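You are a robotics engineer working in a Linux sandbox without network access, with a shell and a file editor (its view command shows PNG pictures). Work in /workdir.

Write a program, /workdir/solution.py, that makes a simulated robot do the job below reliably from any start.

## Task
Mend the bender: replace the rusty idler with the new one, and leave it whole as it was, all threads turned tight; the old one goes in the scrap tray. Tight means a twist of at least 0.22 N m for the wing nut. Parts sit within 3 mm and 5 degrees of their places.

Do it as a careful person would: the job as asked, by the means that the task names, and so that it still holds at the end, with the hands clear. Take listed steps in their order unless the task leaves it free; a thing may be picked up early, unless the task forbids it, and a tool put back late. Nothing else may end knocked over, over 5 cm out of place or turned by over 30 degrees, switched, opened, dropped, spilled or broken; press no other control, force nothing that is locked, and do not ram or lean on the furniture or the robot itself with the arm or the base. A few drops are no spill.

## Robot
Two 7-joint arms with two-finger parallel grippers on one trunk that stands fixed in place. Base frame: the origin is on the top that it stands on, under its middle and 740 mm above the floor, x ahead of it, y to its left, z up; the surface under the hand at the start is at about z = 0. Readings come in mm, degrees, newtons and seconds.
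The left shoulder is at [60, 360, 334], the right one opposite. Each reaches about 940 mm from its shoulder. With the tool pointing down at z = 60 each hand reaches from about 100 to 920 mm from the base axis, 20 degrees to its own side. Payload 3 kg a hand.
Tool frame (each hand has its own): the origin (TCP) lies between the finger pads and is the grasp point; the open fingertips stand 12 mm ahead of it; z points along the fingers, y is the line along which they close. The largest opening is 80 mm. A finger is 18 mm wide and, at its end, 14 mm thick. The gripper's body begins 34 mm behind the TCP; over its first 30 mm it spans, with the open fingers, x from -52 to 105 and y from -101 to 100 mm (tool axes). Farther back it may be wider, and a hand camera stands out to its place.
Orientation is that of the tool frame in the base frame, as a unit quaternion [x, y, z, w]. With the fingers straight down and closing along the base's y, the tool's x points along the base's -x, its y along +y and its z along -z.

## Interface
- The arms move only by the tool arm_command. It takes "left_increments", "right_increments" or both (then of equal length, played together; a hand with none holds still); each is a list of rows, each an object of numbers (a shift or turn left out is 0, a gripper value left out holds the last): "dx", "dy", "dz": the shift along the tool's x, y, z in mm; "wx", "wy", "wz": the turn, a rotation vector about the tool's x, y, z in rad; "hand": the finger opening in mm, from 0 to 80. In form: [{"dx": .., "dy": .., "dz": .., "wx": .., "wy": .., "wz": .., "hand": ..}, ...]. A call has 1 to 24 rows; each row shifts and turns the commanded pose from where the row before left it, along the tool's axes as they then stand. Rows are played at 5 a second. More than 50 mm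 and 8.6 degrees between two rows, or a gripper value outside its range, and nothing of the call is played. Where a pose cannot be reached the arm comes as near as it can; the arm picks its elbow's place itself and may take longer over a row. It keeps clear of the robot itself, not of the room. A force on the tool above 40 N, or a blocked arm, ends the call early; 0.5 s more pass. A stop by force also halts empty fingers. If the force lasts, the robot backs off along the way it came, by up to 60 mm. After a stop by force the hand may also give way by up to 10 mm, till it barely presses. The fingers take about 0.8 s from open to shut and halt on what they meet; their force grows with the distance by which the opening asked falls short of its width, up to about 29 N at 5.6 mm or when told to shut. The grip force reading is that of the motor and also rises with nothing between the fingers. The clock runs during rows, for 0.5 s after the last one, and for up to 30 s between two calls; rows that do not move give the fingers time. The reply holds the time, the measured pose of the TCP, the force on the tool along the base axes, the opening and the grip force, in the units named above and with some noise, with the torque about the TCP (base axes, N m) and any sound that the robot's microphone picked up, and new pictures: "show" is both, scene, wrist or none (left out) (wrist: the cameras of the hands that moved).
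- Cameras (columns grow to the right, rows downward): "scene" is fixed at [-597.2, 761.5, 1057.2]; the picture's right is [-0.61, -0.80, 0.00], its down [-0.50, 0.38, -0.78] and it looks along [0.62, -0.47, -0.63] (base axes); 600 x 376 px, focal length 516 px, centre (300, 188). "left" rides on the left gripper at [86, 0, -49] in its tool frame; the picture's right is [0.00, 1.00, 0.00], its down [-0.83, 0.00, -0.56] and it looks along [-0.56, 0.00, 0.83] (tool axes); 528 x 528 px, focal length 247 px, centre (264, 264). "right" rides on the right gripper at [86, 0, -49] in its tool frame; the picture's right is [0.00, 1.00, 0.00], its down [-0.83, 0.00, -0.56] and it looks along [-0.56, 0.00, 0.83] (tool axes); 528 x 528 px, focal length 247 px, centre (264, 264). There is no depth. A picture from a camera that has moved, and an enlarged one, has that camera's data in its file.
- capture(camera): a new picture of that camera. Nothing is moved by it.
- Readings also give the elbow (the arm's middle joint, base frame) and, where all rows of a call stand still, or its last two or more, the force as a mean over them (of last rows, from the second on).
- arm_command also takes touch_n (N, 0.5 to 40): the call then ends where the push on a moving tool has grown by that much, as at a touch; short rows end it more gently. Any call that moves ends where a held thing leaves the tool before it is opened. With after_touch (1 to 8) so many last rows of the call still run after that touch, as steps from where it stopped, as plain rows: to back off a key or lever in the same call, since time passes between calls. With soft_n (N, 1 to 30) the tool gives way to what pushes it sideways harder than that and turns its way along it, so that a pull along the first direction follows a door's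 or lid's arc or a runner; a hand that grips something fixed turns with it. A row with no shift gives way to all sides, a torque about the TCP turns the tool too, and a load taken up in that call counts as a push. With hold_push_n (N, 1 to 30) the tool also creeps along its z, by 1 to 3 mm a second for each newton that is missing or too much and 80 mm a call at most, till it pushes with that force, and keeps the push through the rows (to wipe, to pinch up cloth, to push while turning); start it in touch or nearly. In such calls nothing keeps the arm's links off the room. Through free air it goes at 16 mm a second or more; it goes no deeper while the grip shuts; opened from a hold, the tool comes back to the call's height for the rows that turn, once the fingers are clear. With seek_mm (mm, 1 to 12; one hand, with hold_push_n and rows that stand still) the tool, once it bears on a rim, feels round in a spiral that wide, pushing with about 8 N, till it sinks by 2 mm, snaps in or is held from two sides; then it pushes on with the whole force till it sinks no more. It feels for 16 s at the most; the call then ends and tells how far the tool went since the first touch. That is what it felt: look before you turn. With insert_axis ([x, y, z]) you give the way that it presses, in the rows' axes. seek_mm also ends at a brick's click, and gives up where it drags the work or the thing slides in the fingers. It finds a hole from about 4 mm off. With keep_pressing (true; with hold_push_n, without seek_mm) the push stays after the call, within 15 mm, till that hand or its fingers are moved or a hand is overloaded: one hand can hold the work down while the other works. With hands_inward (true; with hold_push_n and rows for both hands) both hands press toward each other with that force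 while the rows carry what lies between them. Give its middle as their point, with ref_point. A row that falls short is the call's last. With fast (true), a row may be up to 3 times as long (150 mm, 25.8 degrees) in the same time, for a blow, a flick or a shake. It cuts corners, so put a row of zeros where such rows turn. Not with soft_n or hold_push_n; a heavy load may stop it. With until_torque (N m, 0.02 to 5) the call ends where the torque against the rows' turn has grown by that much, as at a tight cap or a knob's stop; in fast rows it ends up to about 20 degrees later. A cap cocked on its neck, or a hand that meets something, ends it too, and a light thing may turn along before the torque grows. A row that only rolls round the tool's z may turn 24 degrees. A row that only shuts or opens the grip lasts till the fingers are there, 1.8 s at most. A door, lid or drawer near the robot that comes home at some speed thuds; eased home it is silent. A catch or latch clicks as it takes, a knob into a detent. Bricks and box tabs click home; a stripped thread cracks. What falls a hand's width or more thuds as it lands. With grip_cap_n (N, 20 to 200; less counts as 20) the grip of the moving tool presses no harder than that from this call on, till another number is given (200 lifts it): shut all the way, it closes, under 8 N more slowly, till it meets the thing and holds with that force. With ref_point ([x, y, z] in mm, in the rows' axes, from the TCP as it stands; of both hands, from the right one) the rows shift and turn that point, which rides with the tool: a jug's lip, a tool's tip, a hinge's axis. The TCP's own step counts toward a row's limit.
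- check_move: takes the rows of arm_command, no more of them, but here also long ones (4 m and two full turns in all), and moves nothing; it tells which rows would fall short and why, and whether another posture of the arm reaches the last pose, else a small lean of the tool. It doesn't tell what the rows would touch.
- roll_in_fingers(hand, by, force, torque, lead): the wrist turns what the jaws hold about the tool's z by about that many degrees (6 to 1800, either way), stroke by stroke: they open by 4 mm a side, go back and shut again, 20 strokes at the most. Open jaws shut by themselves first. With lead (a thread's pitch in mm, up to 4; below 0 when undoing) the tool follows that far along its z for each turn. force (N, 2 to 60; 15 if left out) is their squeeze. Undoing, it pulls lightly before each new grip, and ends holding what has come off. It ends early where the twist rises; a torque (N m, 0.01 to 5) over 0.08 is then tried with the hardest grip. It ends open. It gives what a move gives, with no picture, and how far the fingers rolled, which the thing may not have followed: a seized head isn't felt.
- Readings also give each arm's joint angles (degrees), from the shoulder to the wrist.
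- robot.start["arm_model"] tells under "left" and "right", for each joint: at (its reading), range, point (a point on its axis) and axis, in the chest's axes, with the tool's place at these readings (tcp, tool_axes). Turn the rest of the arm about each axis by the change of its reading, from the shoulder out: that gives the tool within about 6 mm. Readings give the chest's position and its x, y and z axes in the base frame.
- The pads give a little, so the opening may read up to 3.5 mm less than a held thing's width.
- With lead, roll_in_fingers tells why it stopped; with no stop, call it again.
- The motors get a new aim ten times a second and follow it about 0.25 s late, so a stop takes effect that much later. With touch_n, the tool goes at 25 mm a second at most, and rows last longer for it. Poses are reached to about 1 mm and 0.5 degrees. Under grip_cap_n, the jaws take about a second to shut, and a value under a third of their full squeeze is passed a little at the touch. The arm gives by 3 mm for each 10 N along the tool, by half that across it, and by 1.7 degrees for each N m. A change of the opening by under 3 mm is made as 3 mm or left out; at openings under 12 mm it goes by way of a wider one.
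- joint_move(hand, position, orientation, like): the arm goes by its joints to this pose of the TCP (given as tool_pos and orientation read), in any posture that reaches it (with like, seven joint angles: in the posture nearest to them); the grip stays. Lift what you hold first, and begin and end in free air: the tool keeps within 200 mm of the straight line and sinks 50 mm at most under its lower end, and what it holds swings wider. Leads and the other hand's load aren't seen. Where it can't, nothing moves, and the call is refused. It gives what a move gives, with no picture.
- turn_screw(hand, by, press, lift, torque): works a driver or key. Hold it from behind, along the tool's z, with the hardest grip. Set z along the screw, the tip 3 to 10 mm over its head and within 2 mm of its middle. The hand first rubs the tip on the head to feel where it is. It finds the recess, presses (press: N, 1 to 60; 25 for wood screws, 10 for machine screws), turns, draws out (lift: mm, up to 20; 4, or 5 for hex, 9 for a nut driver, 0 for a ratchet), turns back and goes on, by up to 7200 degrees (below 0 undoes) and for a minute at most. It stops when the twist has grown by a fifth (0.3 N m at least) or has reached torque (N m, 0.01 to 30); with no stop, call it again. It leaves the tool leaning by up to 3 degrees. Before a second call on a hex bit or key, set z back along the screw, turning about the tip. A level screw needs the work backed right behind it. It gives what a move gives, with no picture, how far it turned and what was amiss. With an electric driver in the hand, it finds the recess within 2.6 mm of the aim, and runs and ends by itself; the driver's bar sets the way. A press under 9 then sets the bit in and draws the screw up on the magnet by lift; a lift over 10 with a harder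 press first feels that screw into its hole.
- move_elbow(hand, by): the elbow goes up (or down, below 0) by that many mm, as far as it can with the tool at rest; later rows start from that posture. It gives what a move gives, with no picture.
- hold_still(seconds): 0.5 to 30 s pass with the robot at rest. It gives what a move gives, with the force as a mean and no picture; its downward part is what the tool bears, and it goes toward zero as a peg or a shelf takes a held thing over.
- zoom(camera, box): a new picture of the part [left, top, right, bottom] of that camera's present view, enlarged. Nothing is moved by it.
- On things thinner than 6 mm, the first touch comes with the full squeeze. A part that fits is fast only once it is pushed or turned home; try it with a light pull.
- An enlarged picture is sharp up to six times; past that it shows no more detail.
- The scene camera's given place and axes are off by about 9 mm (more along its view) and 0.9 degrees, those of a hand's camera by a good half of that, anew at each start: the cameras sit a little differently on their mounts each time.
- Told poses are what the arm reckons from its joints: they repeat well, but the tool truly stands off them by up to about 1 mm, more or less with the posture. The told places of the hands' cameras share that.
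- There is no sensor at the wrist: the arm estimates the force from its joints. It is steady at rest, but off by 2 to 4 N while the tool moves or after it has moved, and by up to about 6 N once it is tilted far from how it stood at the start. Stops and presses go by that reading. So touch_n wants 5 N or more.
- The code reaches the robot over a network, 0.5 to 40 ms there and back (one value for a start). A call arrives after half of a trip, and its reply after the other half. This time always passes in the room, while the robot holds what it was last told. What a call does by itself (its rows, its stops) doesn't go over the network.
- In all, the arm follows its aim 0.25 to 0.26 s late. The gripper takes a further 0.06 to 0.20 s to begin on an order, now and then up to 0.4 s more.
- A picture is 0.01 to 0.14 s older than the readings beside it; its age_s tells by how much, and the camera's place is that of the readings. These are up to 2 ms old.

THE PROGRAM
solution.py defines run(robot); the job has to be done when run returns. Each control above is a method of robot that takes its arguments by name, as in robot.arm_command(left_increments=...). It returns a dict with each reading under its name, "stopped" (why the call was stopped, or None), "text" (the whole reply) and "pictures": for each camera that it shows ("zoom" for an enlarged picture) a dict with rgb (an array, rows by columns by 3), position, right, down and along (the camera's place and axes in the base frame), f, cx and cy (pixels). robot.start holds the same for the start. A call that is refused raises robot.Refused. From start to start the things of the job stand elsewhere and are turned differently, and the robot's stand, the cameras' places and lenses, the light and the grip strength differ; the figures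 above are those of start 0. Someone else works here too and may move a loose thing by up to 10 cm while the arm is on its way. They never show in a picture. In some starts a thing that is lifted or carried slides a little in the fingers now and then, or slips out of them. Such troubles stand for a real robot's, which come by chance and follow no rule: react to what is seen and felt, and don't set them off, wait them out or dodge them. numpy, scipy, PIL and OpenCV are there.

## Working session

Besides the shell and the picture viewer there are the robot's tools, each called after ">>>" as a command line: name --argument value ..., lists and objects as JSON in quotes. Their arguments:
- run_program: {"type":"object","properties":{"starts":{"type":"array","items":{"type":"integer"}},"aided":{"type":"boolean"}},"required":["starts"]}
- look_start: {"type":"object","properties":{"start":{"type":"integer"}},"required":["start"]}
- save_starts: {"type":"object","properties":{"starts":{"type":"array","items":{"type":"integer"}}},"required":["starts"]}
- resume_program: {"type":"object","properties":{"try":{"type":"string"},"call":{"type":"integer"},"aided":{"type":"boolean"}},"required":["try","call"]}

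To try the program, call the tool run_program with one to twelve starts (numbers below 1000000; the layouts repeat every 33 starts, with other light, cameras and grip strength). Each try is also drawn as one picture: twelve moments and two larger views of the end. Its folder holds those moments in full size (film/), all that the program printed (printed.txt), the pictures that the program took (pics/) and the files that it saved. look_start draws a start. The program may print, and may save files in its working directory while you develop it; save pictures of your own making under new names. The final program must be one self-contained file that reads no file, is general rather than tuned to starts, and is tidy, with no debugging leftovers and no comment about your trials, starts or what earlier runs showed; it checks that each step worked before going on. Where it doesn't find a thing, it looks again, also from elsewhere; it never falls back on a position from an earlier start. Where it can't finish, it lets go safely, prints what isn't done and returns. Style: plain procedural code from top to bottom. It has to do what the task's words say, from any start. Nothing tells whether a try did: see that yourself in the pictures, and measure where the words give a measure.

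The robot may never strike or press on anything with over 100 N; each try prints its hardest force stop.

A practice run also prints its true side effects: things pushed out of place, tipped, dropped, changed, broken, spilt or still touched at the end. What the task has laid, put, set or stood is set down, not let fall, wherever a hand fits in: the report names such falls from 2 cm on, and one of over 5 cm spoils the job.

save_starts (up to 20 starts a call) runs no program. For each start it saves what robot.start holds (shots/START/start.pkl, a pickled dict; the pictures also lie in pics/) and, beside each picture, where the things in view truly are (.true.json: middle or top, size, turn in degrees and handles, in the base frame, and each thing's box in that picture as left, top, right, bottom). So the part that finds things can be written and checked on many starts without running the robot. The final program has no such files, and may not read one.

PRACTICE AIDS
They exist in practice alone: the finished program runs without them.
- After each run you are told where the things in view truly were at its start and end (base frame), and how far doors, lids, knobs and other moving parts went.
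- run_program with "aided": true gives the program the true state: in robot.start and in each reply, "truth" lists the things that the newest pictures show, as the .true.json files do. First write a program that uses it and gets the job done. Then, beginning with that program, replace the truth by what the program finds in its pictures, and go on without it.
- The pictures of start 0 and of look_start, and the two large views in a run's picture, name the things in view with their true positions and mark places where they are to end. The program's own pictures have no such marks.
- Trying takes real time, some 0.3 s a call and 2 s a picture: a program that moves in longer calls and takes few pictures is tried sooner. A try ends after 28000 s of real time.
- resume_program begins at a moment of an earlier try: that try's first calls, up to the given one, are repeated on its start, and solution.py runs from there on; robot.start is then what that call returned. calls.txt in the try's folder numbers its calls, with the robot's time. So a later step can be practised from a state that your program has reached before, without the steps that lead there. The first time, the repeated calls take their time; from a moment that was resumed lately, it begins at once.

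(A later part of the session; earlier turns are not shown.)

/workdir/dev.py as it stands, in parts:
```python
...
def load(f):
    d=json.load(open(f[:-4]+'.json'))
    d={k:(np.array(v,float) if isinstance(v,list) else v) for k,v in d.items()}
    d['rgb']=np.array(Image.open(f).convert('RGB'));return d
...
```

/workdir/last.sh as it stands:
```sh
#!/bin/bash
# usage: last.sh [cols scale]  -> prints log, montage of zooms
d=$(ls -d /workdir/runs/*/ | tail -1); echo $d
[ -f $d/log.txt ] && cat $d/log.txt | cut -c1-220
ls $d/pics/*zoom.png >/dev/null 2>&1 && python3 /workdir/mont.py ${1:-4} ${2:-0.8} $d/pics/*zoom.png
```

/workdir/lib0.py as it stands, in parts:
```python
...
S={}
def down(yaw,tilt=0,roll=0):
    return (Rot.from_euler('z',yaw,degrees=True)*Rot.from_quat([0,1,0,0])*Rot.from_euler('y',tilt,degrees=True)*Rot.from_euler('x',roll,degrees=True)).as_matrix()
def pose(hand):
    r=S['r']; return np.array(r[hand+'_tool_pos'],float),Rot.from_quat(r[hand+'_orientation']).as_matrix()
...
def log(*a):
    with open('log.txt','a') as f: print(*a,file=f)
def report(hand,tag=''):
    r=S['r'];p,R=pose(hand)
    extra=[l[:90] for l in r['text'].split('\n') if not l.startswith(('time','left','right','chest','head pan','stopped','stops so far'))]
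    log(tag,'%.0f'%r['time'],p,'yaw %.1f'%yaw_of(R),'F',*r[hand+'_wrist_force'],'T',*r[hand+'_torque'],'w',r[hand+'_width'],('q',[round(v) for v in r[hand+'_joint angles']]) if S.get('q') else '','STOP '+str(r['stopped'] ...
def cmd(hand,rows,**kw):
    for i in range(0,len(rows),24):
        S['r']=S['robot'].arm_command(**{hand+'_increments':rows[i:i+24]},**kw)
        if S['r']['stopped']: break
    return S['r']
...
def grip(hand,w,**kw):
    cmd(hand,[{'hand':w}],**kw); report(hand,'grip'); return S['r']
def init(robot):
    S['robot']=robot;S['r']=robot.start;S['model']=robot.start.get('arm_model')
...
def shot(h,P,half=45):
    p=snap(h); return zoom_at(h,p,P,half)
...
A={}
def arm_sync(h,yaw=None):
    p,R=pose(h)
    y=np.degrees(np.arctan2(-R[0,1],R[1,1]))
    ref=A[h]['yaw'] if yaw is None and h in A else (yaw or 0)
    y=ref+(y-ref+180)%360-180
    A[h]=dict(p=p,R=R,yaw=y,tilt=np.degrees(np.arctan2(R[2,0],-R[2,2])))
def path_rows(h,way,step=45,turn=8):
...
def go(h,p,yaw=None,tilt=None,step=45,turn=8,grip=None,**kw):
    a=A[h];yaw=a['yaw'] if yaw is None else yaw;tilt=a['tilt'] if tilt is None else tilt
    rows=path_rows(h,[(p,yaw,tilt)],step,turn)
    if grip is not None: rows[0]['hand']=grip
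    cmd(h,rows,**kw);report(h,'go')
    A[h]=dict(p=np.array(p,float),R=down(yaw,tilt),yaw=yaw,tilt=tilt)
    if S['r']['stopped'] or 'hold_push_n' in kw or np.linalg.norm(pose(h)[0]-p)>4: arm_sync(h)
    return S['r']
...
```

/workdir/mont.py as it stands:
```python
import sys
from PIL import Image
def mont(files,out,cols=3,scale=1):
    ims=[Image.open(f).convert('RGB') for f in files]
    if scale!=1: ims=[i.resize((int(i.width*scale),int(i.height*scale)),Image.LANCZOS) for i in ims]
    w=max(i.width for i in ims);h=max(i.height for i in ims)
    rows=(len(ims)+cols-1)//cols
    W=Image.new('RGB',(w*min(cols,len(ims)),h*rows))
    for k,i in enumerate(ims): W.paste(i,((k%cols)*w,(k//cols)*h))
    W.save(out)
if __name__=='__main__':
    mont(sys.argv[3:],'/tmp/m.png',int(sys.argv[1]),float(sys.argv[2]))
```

View /tmp/m.png

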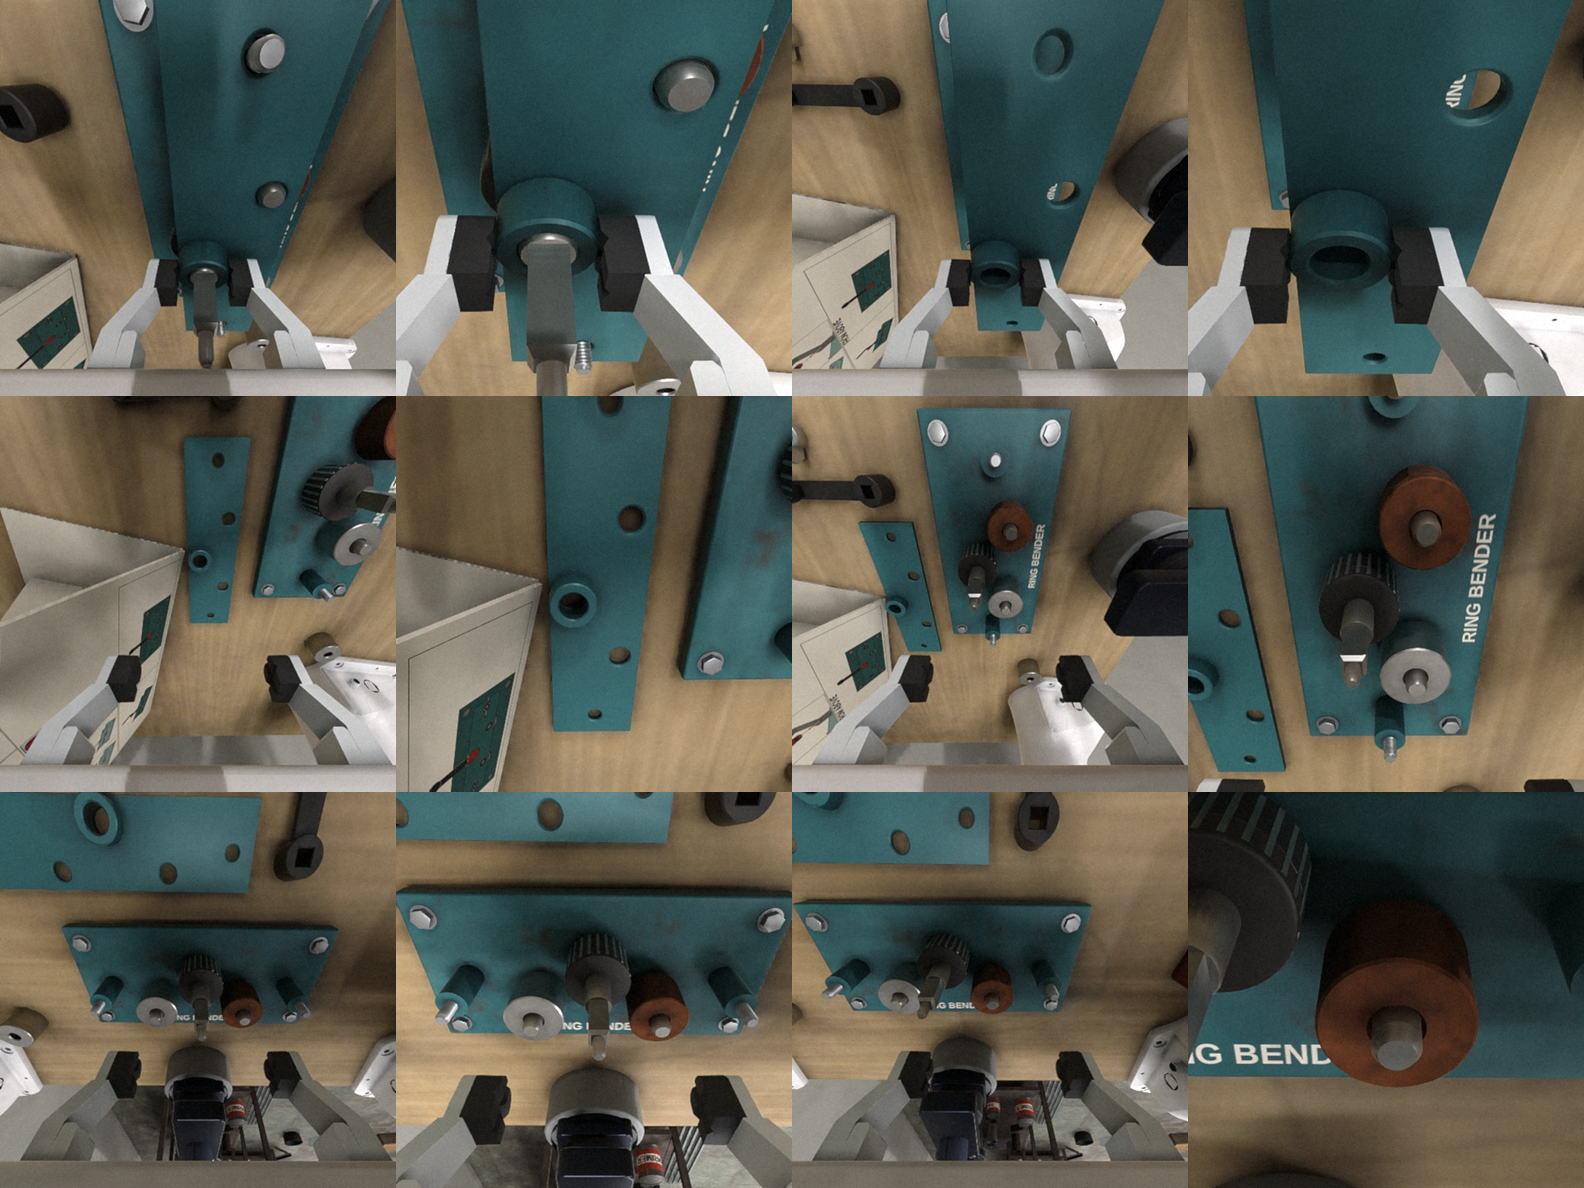

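```bash
cd /workdir; tail -3 runs/018_start17/calls.txt | cut -c1-200; cat runs/018_start17/log.txt | cut -c1-200 | tail -30; tail -2 runs/019_start0/calls.txt | cut -c1-200; python3 -c "
import json
for t in json.load(open('shots/17/pics/000_scene.true.json')) if 0 else []: print(t)
"; ls shots/17/pics; cat shots/0/pics/000_scene.true.json | head -c 2500
```

```text
276 403.0 s arm_command
277 403.0 s capture
278 403.0 s zoom
go 292 [170.  -91.9  71.8] yaw -98.8 F -0.8 -1.0 -1.1 T 0.04 -0.18 -0.05 w 15.6 ('q', [-5, -3, 80, 174, 22, 8, -208]) STOP in row 23 (right hand): the force on the tool passed its limit at 5 
x 363 [169.9 -90.8  80.9] yaw -98.8 F -1.6 0.0 -0.7 T 0.13 -0.26 0.12 w 15.3 ('q', [20, -5, 56, 174, 24, 11, -210])  
go 365 [170.3 -89.2 160.3] yaw -98.8 F -2.8 -1.2 -1.7 T 0.26 -0.36 0.03 w 15.3 ('q', [46, -28, 29, 174, 23, 34, -209])  
go 370 [ 420.  -109.9  160.6] yaw 90.2 F -3.1 -0.5 -3.4 T -0.07 -0.48 -0.08 w 15.3 ('q', [-12, -1, 47, 149, 3, 31, -58])  
go 371 [ 420.1 -110.5   30.8] yaw 90.2 F -1.8 0.9 -1.0 T -0.01 -0.34 -0.04 w 15.3 ('q', [3, 25, 24, 145, -39, 15, -27])  
go 373 [ 420.3 -110.1   19.3] yaw 90.3 F -1.4 -0.2 0.1 T 0.11 -0.23 0.07 w 15.3 ('q', [5, 27, 22, 144, -41, 14, -26]) STOP in row 1 (right hand): the force on the tool changed by as much as  
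grip 374 [ 420.3 -110.1   19.2] yaw 90.3 F -1.1 -0.1 -0.5 T 0.12 -0.22 0.06 w 70.0 ('q', [5, 27, 22, 144, -41, 14, -26])  
go 375 [ 419.4 -109.7  159.9] yaw 90.3 F -2.4 -1.1 -3.3 T 0.13 -0.31 0.06 w 70.0 ('q', [-16, -1, 51, 150, 3, 31, -58])  
elbow 376 [ 419.8 -109.6  159.8] yaw 90.3 F -2.4 -0.8 -3.0 T 0.1 -0.32 0.05 w 70.0 ('q', [-16, -1, 51, 149, 3, 31, -58])  
go 378 [185.6   0.8 160.7] yaw 89.7 F -1.9 0.6 -2.7 T -0.02 -0.21 0.03 w 70.0 ('q', [12, -19, 65, 158, 32, 34, -42])  
go 379 [186.1   1.  125.8] yaw 89.7 F -1.4 0.3 0.7 T 0.06 -0.09 0.03 w 70.0 ('q', [-2, -10, 77, 159, 23, 25, -35])  
go 380 [186.4   1.2  71.4] yaw 89.7 F 0.1 0.3 -0.9 T -0.06 -0.12 -0.18 w 50.3 ('q', [-50, -16, 130, 156, 42, 18, -50])  
grip 383 [186.4   1.   71.4] yaw 89.7 F -1.0 0.3 0.0 T -0.13 -0.21 -0.18 w 26.9 ('q', [-50, -16, 130, 156, 42, 18, -50])  
      T top plate [172.0, 0.0, 57.0] -90.0 0 [47.0, 67.0]
hold 384 [186.4   1.   71.4] yaw 89.7 F -0.9 0.3 0.0 T -0.16 -0.2 -0.16 w 26.9 ('q', [-50, -16, 130, 156, 42, 18, -50])  
go 387 [186.4   1.3  91. ] yaw 89.8 F -2.5 -0.2 -7.8 T 0.04 -0.29 0.0 w 26.9 ('q', [-41, -11, 119, 158, 32, 19, -42])  
go 389 [186.8   1.7 135.6] yaw 89.8 F -2.0 -1.5 -8.4 T 0.18 -0.45 0.12 w 26.9 ('q', [5, -12, 71, 159, 26, 27, -37])  
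hold 390 [186.7   1.5 135.3] yaw 89.8 F -2.1 -1.6 -8.4 T 0.18 -0.44 0.11 w 26.9 ('q', [5, -12, 71, 159, 26, 27, -37])  
      T drive roller [186.0, 0.0, 59.0] -90.0 0 [16.0, 102.0]
      T top plate [172.0, 0.0, 121.0] -90.0 0 [110.0, 132.0]
go 391 [186.6   0.6 159.4] yaw 89.8 F -3.5 0.4 -9.8 T -0.04 -0.53 -0.05 w 26.9 ('q', [12, -18, 64, 158, 31, 33, -41])  
go 393 [299.7  70.2 160.7] yaw 89.8 F -0.8 0.8 -8.5 T -0.1 -0.19 0.03 w 26.9 ('q', [-3, 15, 62, 138, -22, 36, -13])  
go 394 [300.9  69.6 117.7] yaw 89.8 F -0.9 2.8 -6.2 T -0.35 -0.21 0.02 w 26.9 ('q', [5, 22, 52, 138, -32, 32, -6]) STOP in row 3 (right hand): the force on the tool passed its limit at 57 
go 395 [300.5  70.5 109.4] yaw 89.4 F -2.3 0.8 -8.3 T -0.05 -0.34 -0.03 w 26.9 ('q', [7, 23, 50, 137, -34, 32, -4]) STOP in row 1 (right hand): the force on the tool changed by as much as  
grip 397 [300.8  70.8 109.4] yaw 89.4 F -2.0 0.6 -2.8 T -0.02 -0.29 -0.09 w 69.7 ('q', [7, 23, 50, 137, -34, 32, -5])  
go 398 [300.9  69.2 159.4] yaw 89.4 F 0.1 0.3 -1.9 T -0.03 -0.11 0.02 w 69.7 ('q', [-2, 15, 61, 138, -22, 36, -14])  
      T top plate [286.0, 69.0, 10.0] -90.0 0 [0.0, 20.0]
go 399 [171.5  -0.6 160.5] yaw 89.9 F -2.2 2.6 -0.9 T -0.31 -0.31 -0.08 w 69.7 ('q', [15, -20, 64, 159, 34, 34, -42])  
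go 402 [190.6  -0.3 130.4] yaw -179.7 F -0.6 -1.3 0.0 T 0.28 -0.01 0.07 w 69.7 ('q', [22, -5, 50, 159, 11, 25, -119])  
go 403 [171.2 -42.5 130.1] yaw -179.9 F -2.5 1.6 -1.5 T -0.13 -0.3 -0.06 w 69.7 ('q', [28, -14, 49, 166, 28, 26, -129])  
96 47.4 s check_move
97 47.4 s check_move
000_left.json
000_left.png
000_left.true.json
000_right.json
000_right.png
000_right.true.json
000_scene.json
000_scene.png
000_scene.true.json
{"time_s": 0.0, "things": [{"name": "idler", "centre": [106.0, 192.0, 31.0], "size": [40.0, 40.0, 30.0], "yaw": -90.0, "tilt": 0, "foot_top_z": [16.0, 46.0], "box": [305, 273, 320, 286]}, {"name": "idler", "centre": [232.0, 94.0, 15.0], "size": [40.0, 40.0, 30.0], "yaw": -100.0, "tilt": 0, "foot_top_z": [0.0, 30.0], "box": [305, 229, 319, 246]}, {"name": "top plate", "centre": [122.0, 150.0, 57.0], "size": [216.0, 57.0, 20.0], "yaw": -90.0, "tilt": 0, "foot_top_z": [47.0, 67.0], "box": [292, 237, 359, 287]}, {"name": "crank", "centre": [175.0, 150.0, 100.0], "size": [102.0, 26.0, 68.0], "yaw": 0.0, "tilt": 2, "foot_top_z": [65.0, 136.0], "box": [296, 223, 323, 256]}, {"name": "wing nut", "centre": [120.0, 242.0, 65.0], "size": [40.0, 17.0, 24.0], "yaw": -90.0, "tilt": 0, "foot_top_z": [53.0, 77.0], "box": [292, 267, 300, 278]}, {"name": "wing nut", "centre": [120.0, 58.0, 65.0], "size": [40.0, 17.0, 24.0], "yaw": -90.0, "tilt": 0, "foot_top_z": [53.0, 77.0], "box": [343, 236, 355, 247]}, {"name": "shaft cap", "centre": [137.0, 150.0, 102.0], "size": [26.0, 26.0, 19.0], "yaw": -90.0, "tilt": 1, "foot_top_z": [92.0, 111.0], "box": [313, 238, 324, 249]}, {"name": "rusty idler", "centre": [106.0, 108.0, 31.0], "size": [40.0, 40.0, 30.0], "yaw": -90.0, "tilt": 0, "foot_top_z": [16.0, 46.0], "box": [330, 258, 345, 271]}, {"name": "scrap tray", "top": [160.0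, -170.0, 4.0], "size": [140.0, 100.0], "yaw": -90.0}, {"name": "rolled hoop", "centre": [460.0, -310.0, 10.0], "size": [122.0, 122.0, 20.0], "yaw": -90.0, "tilt": 0, "foot_top_z": [0.0, 20.0], "box": [348, 142, 380, 167]}, {"name": "rolled hoop", "centre": [440.0, -150.0, 10.0], "size": [122.0, 122.0, 20.0], "yaw": -90.0, "tilt": 0, "foot_top_z": [0.0, 20.0], "box": [333, 165, 350, 187]}, {"name": "leaflet", "centre": [429.0, 367.0, 133.0], "size": [420.0, 193.0, 265.0], "yaw": -84.0, "tilt": 0, "foot_top_z": [0.0, 265.0], "box": [94, 130, 259, 301]}, {"name": "scrap tray", "centre": [160.0, -170.0, 15.0], "size": [160.0, 120.0, 30.0], "yaw": -90.0, "tilt": 0, "foot_top_z": [0.0, 30.0], "box": [363, 191, 428, 236]}]}
```

```bash
cd /workdir; cat > t.py <<'EOF'
def nutT(y):
    S['r2']=S['robot'].capture(camera='right')
    for t in S['r2'].get('truth',[]):
        if 'nut' in t['name'] and abs(t['centre'][1]-y)<30: log('      T',t['centre'],t['yaw'],t['tilt'],t['foot_top_z'])
def run(robot):
    init(robot); h='right';arm_sync('left',0);arm_sync('right',180);S['q']=1
    C=np.array([120,150,0.])
    tilt=32; lo,hi=-98,-34
    G=C+[0,92,65]
    tcp=lambda yaw,z=0: G+[0,0,z]-7*down(yaw,tilt)[:,2]
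    go(h,C+[50,0,200],-65,tilt,grip=52)
    go(h,tcp(-65)+[15,-30,70]);go(h,tcp(-65,10)+[4,-8,0]);go(h,tcp(-65))
    shot(h,G,70)
    th=-90.;turned=0
    for k in range(9):
        best=None
        for psi in np.arange(lo,hi-8,1.):
            rel=(th-psi+90)%180-90
            if abs(rel)<=24 or abs(rel)>=78: best=psi;break
        if best is None: best=lo;rel=(th-lo+90)%180-90
        z=turned/360*1.25
        y0=A[h]['yaw'];n=int(np.ceil(abs(best-y0)/7.9))
        if n:
            way=[(tcp(y,z),y,tilt) for y in np.linspace(y0,best,n+1)[1:]]
            cmd(h,path_rows(h,way));A[h]=dict(p=way[-1][0],R=down(best,tilt),yaw=best,tilt=tilt);report(h,'back')
        grip(h,0)
        n=int(np.ceil(abs(hi-best)/7.9))
        way=[(tcp(y,z),y,tilt) for y in np.linspace(best,hi,n+1)[1:]]
        cmd(h,path_rows(h,way));A[h]=dict(p=way[-1][0],R=down(hi,tilt),yaw=hi,tilt=tilt);report(h,'turn rel %.0f'%rel)
        if S['r']['stopped']: break
        if 24<abs(rel)<78: th+=np.sign(rel)*26-rel
        th+=hi-best;turned+=hi-best
        grip(h,52)
        log('th',(th+90)%180-90);nutT(242)
    shot(h,G,70)
EOF
cat lib0.py t.py > solution.py
```

```text
(no output)
```

>>> resume_program --try "019_start0" --call 97 --aided true

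```text
start 0: the program ran to its end; ended at 117 s after 54 calls; force stops 0; side effects: none; picture: runs/020_start0/film.png
truly, at the start (base frame, mm): idler middle [106.0, 192.0, 31.0], turned -90.0 degrees; idler middle [232.0, 94.0, 15.0], turned -100.0 degrees; top plate middle [122.0, 150.0, 57.0], turned -90.0 degrees; crank middle [175.0, 150.0, 100.0], turned 0.0 degrees; wing nut middle [120.0, 242.0, 65.0], turned -90.0 degrees; wing nut middle [120.0, 58.0, 65.0], turned -90.0 degrees; shaft cap middle [137.0, 150.0, 102.0], turned -90.0 degrees; rusty idler middle [106.0, 108.0, 31.0], turned -90.0 degrees; scrap tray top [160.0, -170.0, 4.0], turned -90.0 degrees; rolled hoop middle [460.0, -310.0, 10.0], turned -90.0 degrees; rolled hoop middle [440.0, -150.0, 10.0], turned -90.0 degrees; leaflet middle [429.0, 367.0, 133.0], turned -84.0 degrees; scrap tray middle [160.0, -170.0, 15.0], turned -90.0 degrees
truly, at the end (base frame, mm): idler middle [106.0, 192.0, 31.0], turned -90.0 degrees; drive roller middle [136.0, 150.0, 59.0], turned -91.0 degrees; top plate middle [122.0, 150.0, 57.0], turned -90.0 degrees; crank middle [290.0, -72.0, 30.0], turned -3.0 degrees; wing nut middle [120.0, 242.0, 66.0], turned -56.0 degrees; wing nut middle [120.0, 58.0, 65.0], turned -90.0 degrees; rusty idler middle [106.0, 108.0, 31.0], turned -90.0 degrees; scrap tray top [160.0, -170.0, 4.0], turned -90.0 degrees; leaflet middle [429.0, 367.0, 133.0], turned -84.0 degrees; scrap tray middle [160.0, -170.0, 15.0], turned -90.0 degrees
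```

```bash
cd /workdir; ./last.sh 2 1
```

```text
/workdir/runs/020_start0/
go 55 [169.2 148.6 201.3] yaw -65.3 F 0.2 -2.5 0.9 T 0.17 0.05 0.07 w 52.4 ('q', [56, 3, 23, 142, 65, 19, 85])  
go 56 [135.7 207.2 141.8] yaw -65.0 F 1.5 -0.7 0.7 T 0.04 0.14 0.09 w 52.4 ('q', [63, 19, 23, 131, 70, 10, 81])  
go 56 [124.7 230.3  82.7] yaw -64.9 F 0.4 -2.1 0.7 T 0.13 0.08 0.05 w 52.4 ('q', [62, 32, 27, 123, 78, 3, 69])  
go 57 [120.4 237.8  72.5] yaw -65.1 F -0.2 -2.7 3.1 T 0.21 0.01 -0.05 w 52.4 ('q', [63, 34, 27, 121, 78, 2, 69])  
back 59 [118.7 237.1  72.5] yaw -98.1 F 1.5 -1.5 1.2 T 0.16 0.25 0.2 w 52.4 ('q', [94, 36, -3, 108, 140, -6, 49])  
grip 60 [119.2 237.6  71.9] yaw -98.1 F 2.4 -1.9 1.6 T 0.11 0.37 0.23 w 15.8 ('q', [94, 36, -2, 108, 140, -6, 49])  
turn rel 8 63 [124.  238.3  73.5] yaw -42.9 F 2.8 -3.2 1.1 T 0.06 0.04 -0.02 w 15.4 ('q', [43, 60, 46, 85, 164, -33, -59])  
grip 64 [121.9 238.   72.6] yaw -42.9 F 2.0 -3.0 2.3 T 0.18 0.13 -0.03 w 52.4 ('q', [43, 60, 46, 85, 164, -33, -58])  
th -26.0
      T [120.0, 242.0, 65.0] -39.0 0 [53.0, 77.0]
back 65 [121.6 237.2  72.8] yaw -59.2 F 1.8 -3.4 0.2 T 0.28 0.13 0.08 w 52.4 ('q', [44, 52, 44, 95, 158, -21, -34])  
grip 66 [122.3 237.9  72.7] yaw -59.1 F 3.8 -1.8 0.6 T 0.26 0.07 0.1 w 15.8 ('q', [44, 52, 44, 95, 158, -21, -34])  
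turn rel 24 67 [123.6 238.7  73. ] yaw -42.9 F 4.0 -0.4 0.2 T 0.1 0.02 -0.13 w 15.8 ('q', [42, 60, 47, 86, 162, -33, -57])  
grip 68 [121.9 238.3  72.9] yaw -43.0 F 2.7 -1.1 2.2 T 0.06 0.12 -0.12 w 51.8 ('q', [42, 60, 47, 86, 162, -33, -57])  
th -10.0
      T [120.0, 242.0, 65.0] -24.0 0 [53.0, 77.0]
back 71 [118.  236.9  73.4] yaw -101.4 F 0.8 -2.4 3.3 T 0.14 0.21 0.18 w 51.8 ('q', [95, 37, -7, 104, 165, -7, 26])  
grip 72 [119.  236.8  72.9] yaw -101.2 F 2.7 -3.6 5.0 T 0.19 0.33 0.18 w 38.1 ('q', [95, 37, -7, 104, 165, -7, 26])  
turn rel 88 75 [123.8 238.6  72.7] yaw -37.2 F 3.8 3.2 -0.1 T 0.14 -0.07 -0.08 w 37.8 ('q', [61, 33, 21, 120, 53, 22, 67])  
grip 77 [123.7 238.5  72.5] yaw -37.2 F -1.4 -1.3 0.0 T 0.16 -0.09 -0.05 w 51.8 ('q', [61, 33, 21, 120, 53, 22, 67])  
th 54.0
      T [120.0, 242.0, 65.0] 37.0 0 [53.0, 77.0]
back 78 [122.  237.4  73.1] yaw -51.2 F 1.4 -2.1 0.8 T 0.1 0.14 0.17 w 51.8 ('q', [60, 33, 25, 122, 64, 12, 69])  
grip 80 [122.9 237.9  73.2] yaw -51.3 F 2.3 0.9 0.2 T 0.08 0.14 0.12 w 38.9 ('q', [60, 33, 25, 122, 64, 12, 69])  
turn rel -78 80 [123.6 239.   73.4] yaw -37.1 F 4.7 4.6 -0.1 T 0.13 0.08 0.02 w 38.9 ('q', [61, 33, 22, 120, 53, 22, 66])  
grip 82 [123.6 238.9  73.3] yaw -37.1 F 1.4 -1.3 -0.1 T 0.18 0.08 0.07 w 51.8 ('q', [61, 33, 22, 120, 53, 22, 67])  
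th 68.0
      T [120.0, 242.0, 65.0] 50.0 0 [54.0, 77.0]
back 84 [118.4 236.5  74.4] yaw -101.6 F 0.0 -3.2 3.3 T 0.18 0.15 0.16 w 51.8 ('q', [99, 37, -8, 107, 146, -6, 49])  
grip 85 [118.8 236.7  73.3] yaw -101.5 F -0.2 -2.4 4.5 T 0.32 0.08 0.1 w 15.8 ('q', [99, 37, -9, 107, 146, -6, 49])  
turn rel -14 88 [124.1 238.5  73.6] yaw -37.3 F 2.5 5.3 2.3 T 0.01 -0.07 -0.07 w 15.8 ('q', [60, 33, 22, 120, 52, 22, 67])  
grip 89 [124.1 238.4  73.5] yaw -37.3 F 0.5 -1.2 1.9 T 0.02 -0.1 -0.05 w 51.8 ('q', [60, 33, 22, 120, 52, 22, 67])  
th -48.0
      T [120.0, 242.0, 66.0] 122.0 0 [54.0, 77.0]
back 91 [120.3 235.6  73.6] yaw -75.1 F -0.9 -3.4 1.8 T 0.29 -0.07 0.01 w 51.8 ('q', [67, 35, 25, 116, 104, -3, 54])  
grip 92 [121.4 235.9  73.7] yaw -75.1 F 1.7 -2.6 2.2 T 0.14 0.07 -0.09 w 15.8 ('q', [67, 35, 25, 116, 103, -3, 55])  
turn rel 24 94 [124.7 238.2  73.5] yaw -37.3 F 5.1 4.1 -0.5 T 0.21 -0.02 -0.1 w 15.8 ('q', [62, 32, 20, 120, 54, 23, 66])  
grip 96 [124.7 238.2  73.4] yaw -37.3 F 0.7 -2.0 -0.2 T 0.25 -0.01 -0.04 w 51.8 ('q', [62, 32, 20, 120, 54, 23, 66])  
th -10.0
      T [120.0, 242.0, 66.0] 158.0 0 [54.0, 77.0]
back 98 [118.8 235.   74.1] yaw -101.9 F 2.1 -3.0 2.7 T 0.24 0.4 0.24 w 51.8 ('q', [98, 36, -8, 107, 146, -6, 49])  
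grip 100 [118.5 235.2  73.8] yaw -101.4 F 1.4 0.7 2.7 T 0.03 0.25 0.21 w 38.2 ('q', [98, 36, -7, 108, 145, -6, 48])  
turn rel 88 102 [125.2 237.8  73.7] yaw -37.2 F 6.8 6.4 -0.4 T -0.29 0.25 0.15 w 38.2 ('q', [62, 32, 20, 120, 54, 23, 66])  
grip 104 [125.2 237.8  73.7] yaw -37.2 F 1.9 0.0 -0.4 T -0.09 0.09 0.18 w 52.2 ('q', [62, 32, 20, 120, 54, 23, 66])  
th 54.0
      T [120.0, 242.0, 66.0] -140.0 0 [54.0, 78.0]
back 105 [123.  236.   73.8] yaw -51.1 F 1.1 -1.6 0.7 T 0.09 0.1 0.07 w 52.2 ('q', [62, 32, 24, 122, 65, 12, 68])  
grip 107 [124.2 236.3  74. ] yaw -51.3 F 3.7 0.2 0.9 T 0.11 0.13 0.03 w 38.7 ('q', [62, 32, 24, 122, 65, 12, 69])  
turn rel -78 108 [125.3 237.5  74.1] yaw -37.2 F 2.7 3.3 0.3 T 0.1 0.0 0.01 w 38.7 ('q', [62, 32, 20, 120, 54, 23, 66])  
grip 109 [125.3 237.5  74. ] yaw -37.2 F -0.6 -0.7 0.3 T 0.13 -0.05 0.06 w 51.8 ('q', [62, 32, 20, 120, 54, 23, 66])  
th 68.0
      T [120.0, 242.0, 66.0] -128.0 0 [54.0, 78.0]
back 112 [119.4 235.1  73.7] yaw -101.5 F 2.6 -1.7 2.1 T 0.14 0.33 0.32 w 51.8 ('q', [98, 36, -7, 107, 146, -6, 48])  
grip 113 [118.5 235.1  73.4] yaw -101.5 F 0.0 -1.9 3.2 T 0.02 0.33 0.3 w 15.8 ('q', [98, 37, -7, 107, 146, -6, 48])  
turn rel -14 115 [125.5 237.6  73.7] yaw -37.2 F 3.7 1.6 0.7 T 0.24 -0.1 -0.14 w 15.8 ('q', [61, 33, 21, 120, 53, 23, 66])  
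grip 117 [125.5 237.6  73.6] yaw -37.1 F -0.2 -3.6 0.8 T 0.29 -0.13 -0.09 w 51.8 ('q', [61, 33, 21, 120, 53, 23, 66])  
th -48.0
      T [120.0, 242.0, 66.0] -56.0 0 [54.0, 78.0]
```

```bash
cd /workdir; cat runs/011_start17/log.txt | tail -8 | cut -c1-200; cat runs/013_start17/log.txt | cut -c1-200| tail -32; cat runs/020_start0/calls.txt | tail -3; sed -n 1,3p runs/020_start0/printed.txt
```

```text
  pull 196 [169.9  92.3  75.5] yaw 179.2 F -1.2 0.1 -6.8 T -0.01 -0.32 0.11 w 15.6   
      T wing nut [170.0, 92.0, 72.0] -178.0 0 [60.0, 84.0]
grip 198 [169.8  92.3  75.5] yaw 179.2 F -1.4 -0.8 -0.9 T 0.01 -0.3 0.1 w 51.7   
move 203 [169.4  92.5  75.9] yaw 0.2 F -2.4 -0.4 -2.8 T 0.01 -0.25 -0.02 w 51.7   
grip 204 [169.5  92.4  75.8] yaw 0.2 F -2.7 -0.3 -2.7 T -0.08 -0.33 -0.04 w 15.6   
spin180 206 [170.2  92.4  76.4] yaw -179.5 F -1.0 -0.5 -1.2 T 0.05 -0.43 -0.01 w 15.6   
  pull 207 [170.5  92.5  77.7] yaw -179.8 F -2.8 -0.2 -2.3 T 0.1 -0.32 0.07 w 15.6   
      T wing nut [170.0, 92.0, 74.0] 2.0 0 [62.0, 86.0]
      T [169.0, 92.0, 87.0] 2.0 0 [75.0, 99.0]
move 214 [169.6  92.7  90.5] yaw 90.3 F -1.7 -0.1 -1.7 T 0.14 -0.19 0.02 w 15.6   
move 216 [170.1  91.8  76.7] yaw 89.8 F -1.9 1.2 -1.2 T -0.05 -0.33 0.07 w 15.6  STOP in row 1 (right hand): the force on the tool changed by as much as  
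      T [170.0, 92.0, 72.0] -89.0 0 [61.0, 84.0]
turn 217 [169.8  91.9  76.5] yaw 59.7 F -2.6 -2.3 6.4 T -0.03 -0.28 0.04 w 15.6   
  pull 218 [169.8  91.9  76.6] yaw 59.8 F -1.9 0.8 -2.9 T -0.03 -0.32 -0.01 w 15.6   
      T [170.0, 92.0, 72.0] -119.0 0 [60.0, 84.0]
turn 219 [169.6  92.1  76.4] yaw 29.7 F -2.2 0.0 2.3 T -0.05 -0.28 0.1 w 15.6   
  pull 220 [169.6  92.1  76.4] yaw 29.9 F -1.5 2.2 -6.9 T -0.05 -0.31 0.05 w 15.6   
      T [170.0, 92.0, 72.0] -148.0 0 [60.0, 84.0]
turn 222 [169.4  92.4  76. ] yaw -0.1 F -3.5 0.5 3.1 T 0.03 -0.23 0.08 w 15.6   
  pull 223 [169.4  92.4  76. ] yaw -0.1 F -2.5 3.2 -4.8 T 0.09 -0.22 0.02 w 15.6   
      T [170.0, 92.0, 72.0] -178.0 0 [60.0, 84.0]
grip 225 [170.2  91.5  75. ] yaw -0.1 F -0.9 1.0 2.1 T -0.1 -0.26 0.09 w 51.7   
      T [170.0, 92.0, 72.0] -178.0 0 [60.0, 84.0]
spin180 227 [169.7  91.6  74.8] yaw -179.7 F -3.0 -0.1 -1.0 T 0.05 -0.33 -0.12 w 51.7   
grip 229 [169.9  92.3  75. ] yaw -179.9 F -4.5 2.0 -1.7 T 0.17 -0.41 -0.14 w 15.6   
turn 230 [169.9  92.5  74.9] yaw 150.0 F -1.8 3.9 4.4 T -0.43 -0.02 -0.06 w 15.6   
  pull 231 [169.9  92.5  74.9] yaw 150.0 F -1.6 7.0 -4.4 T -0.39 -0.02 -0.07 w 15.6   
      T [170.0, 92.0, 72.0] 152.0 0 [60.0, 84.0]
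turn 232 [170.1  92.5  74.8] yaw 119.9 F -1.6 5.2 -0.1 T -0.1 -0.32 -0.04 w 15.6   
  pull 234 [170.   92.4  74.9] yaw 120.0 F -0.5 8.1 -9.8 T -0.03 -0.35 0.0 w 15.6   
      T [170.0, 92.0, 72.0] 122.0 0 [60.0, 84.0]
turn 235 [170.1  92.5  74.8] yaw 90.0 F 0.0 -1.7 5.8 T -0.09 -0.26 0.03 w 15.6   
  pull 236 [170.1  92.5  74.8] yaw 90.0 F -1.1 -0.1 -1.6 T -0.11 -0.26 0.02 w 15.6   
      T [170.0, 92.0, 72.0] 92.0 0 [60.0, 83.0]
turn 238 [170.2  92.5  74.7] yaw 59.7 F -1.3 1.3 2.7 T -0.08 -0.28 0.07 w 15.6   
  pull 239 [170.2  92.5  74.7] yaw 59.7 F -0.2 4.6 -2.1 T -0.02 -0.32 0.06 w 15.6   
      T [170.0, 92.0, 72.0] 62.0 0 [60.0, 83.0]
turn 241 [170.3  92.5  74.6] yaw 30.0 F -1.5 1.7 3.2 T -0.18 -0.52 0.12 w 15.6   
  pull 242 [170.2  92.4  74.6] yaw 30.0 F -0.6 5.0 -1.5 T -0.2 -0.5 0.15 w 15.6   
      T [170.0, 92.0, 71.0] 32.0 0 [60.0, 83.0]
149 116.8 s capture
150 116.9 s capture
151 116.9 s zoom
```

```bash
cd /workdir; cat > t.py <<'EOF'
def nutT(y):
    S['r2']=S['robot'].capture(camera='right')
    for t in S['r2'].get('truth',[]):
        if 'nut' in t['name'] and abs(t['centre'][1]-y)<30: log('      T',t['centre'],t['yaw'],t['tilt'],t['foot_top_z'])
def run(robot):
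    init(robot); h='right';arm_sync('left',0);arm_sync('right',180)
    N=np.array([170,92,0.])
    go(h,N+[0,0,92]);go(h,N+[1.5,0,92],235);go(h,N+[1.5,0,80]);go(h,N+[1.5,0,72],touch_n=6);nutT(92)
    for k in range(6):
        cmd(h,[{'dz':1.5},{'wz':np.radians(20)},{'wz':np.radians(20)}]);report(h,'turn')
        cmd(h,[{'dz':-4.5},{},{}]);report(h,' pull');cmd(h,[{'dz':3}])
    nutT(92)
    z=pose(h)[0][2]
    arm_sync(h,0)
    for k in range(14):
        y0=A[h]['yaw']
        grip(h,52);arm_sync(h);go(h,N+[0,0,max(72,z-0.625*k)],y0+180,turn=8)
        grip(h,0)
        cmd(h,[{'wz':np.radians(10),'dz':0.625/18}]*18,until_torque=0.3);report(h,'turn');arm_sync(h,y0)
        if S['r']['stopped']: break
    nutT(92)
EOF
cat lib0.py t.py > solution.py
```

```text
(no output)
```

>>> resume_program --try "011_start17" --call 161 --aided true

```text
start 17: the program ran to its end; ended at 370 s after 69 calls; force stops 0; side effects: rr nut0 is still touched; picture: runs/021_start17/film.png
truly, at the start (base frame, mm): idler middle [156.0, 42.0, 31.0], turned -90.0 degrees; idler middle [102.0, 223.0, 15.0], turned -9.0 degrees; top plate middle [172.0, 0.0, 57.0], turned -90.0 degrees; crank middle [225.0, 0.0, 100.0], turned 0.0 degrees; shaft cap middle [187.0, 0.0, 102.0], turned -90.0 degrees; rusty idler middle [156.0, -42.0, 31.0], turned -90.0 degrees; scrap tray top [210.0, -320.0, 4.0], turned -90.0 degrees; leaflet middle [458.0, 242.0, 133.0], turned -105.0 degrees; rolled hoop middle [490.0, -300.0, 10.0], turned -90.0 degrees; rolled hoop middle [510.0, -460.0, 10.0], turned -90.0 degrees
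truly, at the end (base frame, mm): idler middle [156.0, 42.0, 31.0], turned -90.0 degrees; idler middle [102.0, 223.0, 15.0], turned -9.0 degrees; drive roller middle [186.0, 0.0, 59.0], turned -90.0 degrees; top plate middle [172.0, 0.0, 57.0], turned -90.0 degrees; wing nut middle [170.0, 92.0, 65.0], turned 159.0 degrees; rusty idler middle [156.0, -42.0, 31.0], turned -90.0 degrees; scrap tray top [210.0, -320.0, 4.0], turned -90.0 degrees; leaflet middle [458.0, 242.0, 133.0], turned -105.0 degrees; scrap tray middle [210.0, -320.0, 15.0], turned -90.0 degrees
```

```bash
cd /workdir; ./last.sh 2 1 | grep -v '^grip\|^go'
```

```text
/workdir/runs/021_start17/
      T [170.0, 92.0, 72.0] 56.0 0 [61.0, 84.0]
turn 213 [170.5  92.5  75.9] yaw -165.1 F -4.0 3.6 3.8 T -0.28 -0.3 0.01 w 15.6   
 pull 214 [170.5  92.5  75.9] yaw -165.1 F -4.0 8.2 -8.3 T -0.21 -0.33 0.03 w 15.6   
turn 216 [170.5  92.3  75.8] yaw 154.9 F -4.4 1.8 3.3 T 0.04 -0.18 0.04 w 15.6   
 pull 217 [170.5  92.3  75.8] yaw 154.9 F -3.1 6.2 -9.1 T 0.08 -0.22 0.05 w 15.6   
turn 219 [170.4  92.   75.4] yaw 114.5 F -2.9 -2.6 4.4 T -0.07 -0.37 0.07 w 15.6   
 pull 220 [170.4  91.9  75.5] yaw 114.5 F -4.2 3.4 -7.4 T -0.02 -0.37 0.03 w 15.6   
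turn 222 [170.   91.9  75.3] yaw 75.0 F -6.9 -0.7 2.4 T -0.04 -0.33 0.0 w 15.6   
 pull 223 [170.   91.9  75.4] yaw 75.0 F -5.2 4.8 -12.0 T 0.01 -0.37 0.02 w 15.6   
turn 225 [169.7  92.   75.4] yaw 35.0 F -7.6 -0.1 2.5 T -0.3 -0.24 -0.02 w 15.6   
 pull 226 [169.7  92.   75.4] yaw 35.0 F -6.0 5.2 -11.8 T -0.18 -0.23 -0.01 w 15.6   
turn 228 [169.7  92.3  75.2] yaw -5.0 F -8.0 1.1 1.2 T -0.19 -0.28 0.0 w 15.6   
 pull 229 [169.7  92.3  75.3] yaw -5.0 F -6.8 5.6 -9.7 T -0.16 -0.3 0.01 w 15.6   
      T [170.0, 92.0, 71.0] 177.0 0 [60.0, 83.0]
turn 244 [169.6  92.3  75.4] yaw -4.9 F -6.9 2.0 -0.6 T -0.04 -0.3 0.04 w 15.6   
turn 255 [168.9  92.4  73.4] yaw -5.2 F -6.1 6.4 -0.1 T -0.28 -0.13 0.01 w 15.6   
turn 268 [169.2  92.4  73.4] yaw -4.8 F -5.7 1.4 0.2 T 0.12 -0.19 0.01 w 15.6   
turn 280 [168.8  92.3  73.2] yaw -4.2 F -8.7 1.9 -2.4 T 0.21 -0.2 0.03 w 15.6   
turn 292 [167.6  92.5  73.8] yaw -3.9 F -12.9 3.4 -1.8 T 0.14 0.11 0.1 w 15.6   
turn 306 [168.6  92.4  70.8] yaw -3.4 F -18.6 8.4 -1.1 T -0.06 -0.15 0.04 w 16.0   
turn 318 [169.9  92.5  74.1] yaw -3.4 F -19.9 5.8 -1.9 T 0.06 0.04 -0.06 w 15.6   
turn 332 [169.6  92.4  70.9] yaw -2.9 F -22.3 4.8 -1.5 T 0.19 -0.39 0.12 w 16.0   
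turn 346 [170.   92.3  73.1] yaw -3.0 F -21.9 7.7 0.3 T 0.04 -0.3 0.13 w 15.6   
turn 360 [169.7  92.3  72.9] yaw -2.5 F -18.9 6.5 -1.2 T 0.2 -0.05 0.18 w 15.6   
turn 370 [175.4  87.5  74.4] yaw 138.8 F -1.9 1.9 -0.5 T -0.21 -0.32 0.08 w 15.6  STOP in row 5 (right hand): the torque grew by the amount asked; the com 
      T [170.0, 92.0, 65.0] 159.0 0 [53.0, 77.0]
```

```bash
cd /workdir; tail -2 runs/021_start17/calls.txt; cat > t.py <<'EOF'
def nutT(y):
    S['r2']=S['robot'].capture(camera='right')
    for t in S['r2'].get('truth',[]):
        if 'nut' in t['name'] and abs(t['centre'][1]-y)<30: log('      T',t['centre'],t['yaw'],t['tilt'],t['foot_top_z']); return t['yaw']
def to(h,p,yaw,tilt=0,**kw):
    arm_sync(h);return go(h,p,yaw,tilt,**kw)
def run(robot):
    init(robot); h='right';arm_sync('left',0);arm_sync('right',140)
    N=np.array([170,92,72.])
    grip(h,52);th=nutT(92)%360
    to(h,N,th-90);to(h,N,th-90);grip(h,0)
    for k in range(4):
        cmd(h,[{'wz':-np.radians(6)},{},{},{}]);report(h,'tip undo')
    grip(h,52);th=nutT(92)%360
    to(h,N,th-90);to(h,N,th-90);grip(h,0);S['r']=robot.hold_still(seconds=0.5);report(h,'hold')
    for k in range(12):
        cmd(h,[{'wz':np.radians(6)},{},{},{}]);report(h,'tip tight')
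        if k%2: nutT(92)
        if S['r']['right_width']<30: break
    grip(h,52);th=nutT(92)%360
    to(h,N,th-90);to(h,N,th-90);grip(h,0);S['r']=robot.hold_still(seconds=0.5);report(h,'hold')
    for k in range(6):
        cmd(h,[{'wz':-np.radians(5)},{},{},{}]);report(h,'tip undo')
        if k%2: nutT(92)
EOF
cat lib0.py t.py > solution.py
```

```text
229 369.9 s arm_command
230 369.9 s capture
```

>>> resume_program --try "021_start17" --call 230 --aided true

```text
start 17: the program ran to its end; ended at 416 s after 48 calls; force stops 0; side effects: rr nut0 is still touched; picture: runs/022_start17/film.png
truly, at the start (base frame, mm): idler middle [156.0, 42.0, 31.0], turned -90.0 degrees; idler middle [102.0, 223.0, 15.0], turned -9.0 degrees; top plate middle [172.0, 0.0, 57.0], turned -90.0 degrees; crank middle [225.0, 0.0, 100.0], turned 0.0 degrees; shaft cap middle [187.0, 0.0, 102.0], turned -90.0 degrees; rusty idler middle [156.0, -42.0, 31.0], turned -90.0 degrees; scrap tray top [210.0, -320.0, 4.0], turned -90.0 degrees; leaflet middle [458.0, 242.0, 133.0], turned -105.0 degrees; rolled hoop middle [490.0, -300.0, 10.0], turned -90.0 degrees; rolled hoop middle [510.0, -460.0, 10.0], turned -90.0 degrees
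truly, at the end (base frame, mm): idler middle [156.0, 42.0, 31.0], turned -90.0 degrees; idler middle [102.0, 223.0, 15.0], turned -9.0 degrees; drive roller middle [186.0, 0.0, 59.0], turned -90.0 degrees; top plate middle [172.0, 0.0, 57.0], turned -90.0 degrees; wing nut middle [170.0, 92.0, 65.0], turned 140.0 degrees; rusty idler middle [156.0, -42.0, 31.0], turned -90.0 degrees; scrap tray top [210.0, -320.0, 4.0], turned -90.0 degrees; leaflet middle [458.0, 242.0, 133.0], turned -105.0 degrees; scrap tray middle [210.0, -320.0, 15.0], turned -90.0 degrees
```

```bash
cd /workdir; ./last.sh 2 1 | grep -v '^go'
```

```text
/workdir/runs/022_start17/
grip 371 [175.6  87.6  74.4] yaw 138.8 F -1.1 2.9 -1.9 T -0.2 -0.24 0.07 w 51.7   
      T [170.0, 92.0, 65.0] 159.0 0 [53.0, 77.0]
grip 376 [169.8  91.6  71.7] yaw 69.3 F -0.8 2.0 -2.0 T -0.24 -0.2 0.0 w 38.4   
tip undo 377 [169.8  91.6  71.8] yaw 75.3 F -2.8 0.5 -0.9 T -0.08 -0.27 0.02 w 38.4   
tip undo 378 [169.9  91.6  71.8] yaw 81.1 F -1.2 0.1 -0.6 T -0.13 -0.22 -0.06 w 38.4   
tip undo 379 [170.   91.6  71.8] yaw 87.1 F -1.2 0.1 -1.1 T 0.05 -0.04 0.07 w 38.4   
tip undo 381 [170.   91.6  71.8] yaw 93.2 F -0.1 0.3 -1.9 T 0.03 -0.14 -0.11 w 38.4   
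grip 382 [170.   91.6  71.8] yaw 93.2 F -0.6 0.4 -2.0 T 0.04 -0.14 -0.14 w 52.4   
      T [170.0, 92.0, 65.0] -177.0 0 [53.0, 77.0]
grip 384 [170.2  92.5  71.9] yaw 92.6 F -1.3 -1.3 -1.0 T 0.12 -0.18 -0.03 w 38.4   
hold 385 [170.2  92.5  71.9] yaw 92.6 F -1.3 -1.1 -1.1 T 0.13 -0.17 -0.03 w 38.4   
tip tight 386 [170.2  92.5  71.8] yaw 86.8 F -1.8 -0.1 -0.3 T 0.01 -0.29 -0.12 w 38.4   
tip tight 388 [170.2  92.5  71.8] yaw 80.9 F -1.8 2.3 0.1 T -0.22 -0.17 -0.09 w 38.4   
      T [170.0, 92.0, 65.0] 171.0 0 [53.0, 77.0]
tip tight 389 [170.3  92.5  71.8] yaw 75.0 F -2.4 -1.0 -1.3 T 0.16 -0.47 0.04 w 38.4   
tip tight 390 [170.3  92.5  71.8] yaw 68.9 F -1.9 1.4 -3.1 T -0.17 -0.3 -0.13 w 38.4   
      T [170.0, 92.0, 65.0] 159.0 0 [53.0, 77.0]
tip tight 392 [170.3  92.5  71.8] yaw 62.8 F -2.4 -0.1 -3.5 T 0.0 -0.14 -0.11 w 38.4   
tip tight 393 [170.3  92.5  71.8] yaw 56.9 F -3.6 1.0 -0.8 T -0.06 -0.36 -0.04 w 38.4   
      T [170.0, 92.0, 65.0] 147.0 0 [53.0, 77.0]
tip tight 394 [170.3  92.5  71.7] yaw 51.0 F -0.6 0.8 -1.7 T 0.03 0.02 -0.09 w 38.4   
tip tight 396 [170.3  92.5  71.7] yaw 44.9 F -3.2 1.2 -1.9 T -0.09 -0.45 -0.01 w 38.4   
      T [170.0, 92.0, 65.0] 135.0 0 [53.0, 77.0]
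tip tight 398 [170.3  92.6  71.5] yaw 39.2 F -1.0 0.9 -2.3 T -0.22 -0.24 -0.03 w 38.4   
tip tight 399 [170.3  92.5  71.5] yaw 32.7 F -3.8 -1.1 -2.0 T 0.14 -0.33 -0.16 w 38.4   
      T [170.0, 92.0, 65.0] 123.0 0 [53.0, 77.0]
tip tight 401 [170.3  92.5  71.5] yaw 27.1 F -4.0 0.3 -2.7 T 0.02 -0.41 0.04 w 38.4   
tip tight 402 [170.3  92.5  71.5] yaw 20.8 F -1.8 2.7 -6.1 T -0.09 -0.35 0.01 w 38.4   
      T [170.0, 92.0, 65.0] 111.0 0 [53.0, 77.0]
grip 404 [169.5  93.   71.9] yaw 20.8 F -0.8 0.1 -0.6 T 0.24 -0.13 0.0 w 52.4   
      T [170.0, 92.0, 65.0] 111.0 0 [53.0, 77.0]
grip 407 [170.3  92.4  71.8] yaw 21.3 F -3.9 1.2 -1.4 T -0.14 -0.46 -0.07 w 38.4   
hold 408 [170.3  92.4  71.8] yaw 21.3 F -3.9 1.1 -1.4 T -0.11 -0.47 -0.06 w 38.4   
tip undo 410 [170.3  92.4  71.8] yaw 26.0 F -1.8 1.0 -0.8 T -0.07 -0.17 0.08 w 38.4   
tip undo 411 [170.3  92.4  71.9] yaw 31.0 F -1.6 1.7 -0.4 T -0.17 -0.14 -0.03 w 38.4   
      T [170.0, 92.0, 65.0] 120.0 0 [53.0, 77.0]
tip undo 412 [170.3  92.4  71.9] yaw 36.0 F -1.2 0.4 1.0 T 0.07 -0.08 0.08 w 38.4   
tip undo 413 [170.3  92.4  71.9] yaw 41.0 F -0.8 1.3 -0.3 T -0.23 -0.08 0.0 w 38.4   
      T [170.0, 92.0, 65.0] 130.0 0 [53.0, 77.0]
tip undo 415 [170.3  92.5  71.9] yaw 46.1 F -2.6 0.0 -1.9 T 0.11 -0.34 0.05 w 38.4   
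tip undo 416 [170.2  92.5  72. ] yaw 50.9 F -1.1 0.4 -1.2 T -0.06 -0.18 0.05 w 38.4   
      T [170.0, 92.0, 65.0] 140.0 0 [53.0, 77.0]
```

```bash
cd /workdir; tail -1 runs/022_start17/calls.txt; cat > t.py <<'EOF'
def nutT(y):
    S['r2']=S['robot'].capture(camera='right')
    for t in S['r2'].get('truth',[]):
        if 'nut' in t['name'] and abs(t['centre'][1]-y)<30: log('      T',t['centre'],t['yaw'],t['tilt'],t['foot_top_z']); return t['yaw']
def to(h,p,yaw,tilt=0,**kw):
    arm_sync(h);return go(h,p,yaw,tilt,**kw)
def run(robot):
    init(robot); h='right';arm_sync('left',0);arm_sync('right',50)
    N=np.array([170,92,72.])
    grip(h,52);th=140
    to(h,N,230);to(h,N,230);grip(h,0)
    cmd(h,[{'wz':np.radians(15)}]*2)
    for k in range(26):
        cmd(h,[{'wz':np.radians(10)},{},{},{}]);report(h,'tip tight')
        if abs(S['r']['right_torque'][2])>0.25 or S['r']['right_width']<37.5: nutT(92)
        if S['r']['right_width']<30 or abs(S['r']['right_torque'][2])>0.6: break
    grip(h,52);th=nutT(92)%180
    to(h,N,th+90);to(h,N,th+90);grip(h,0);S['r']=robot.hold_still(seconds=0.5);report(h,'hold')
    for k in range(8):
        cmd(h,[{'wz':-np.radians(4)},{},{},{}]);report(h,'tip undo')
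        if k%2: nutT(92)
EOF
cat lib0.py t.py > solution.py
```

```text
278 416.1 s capture
```

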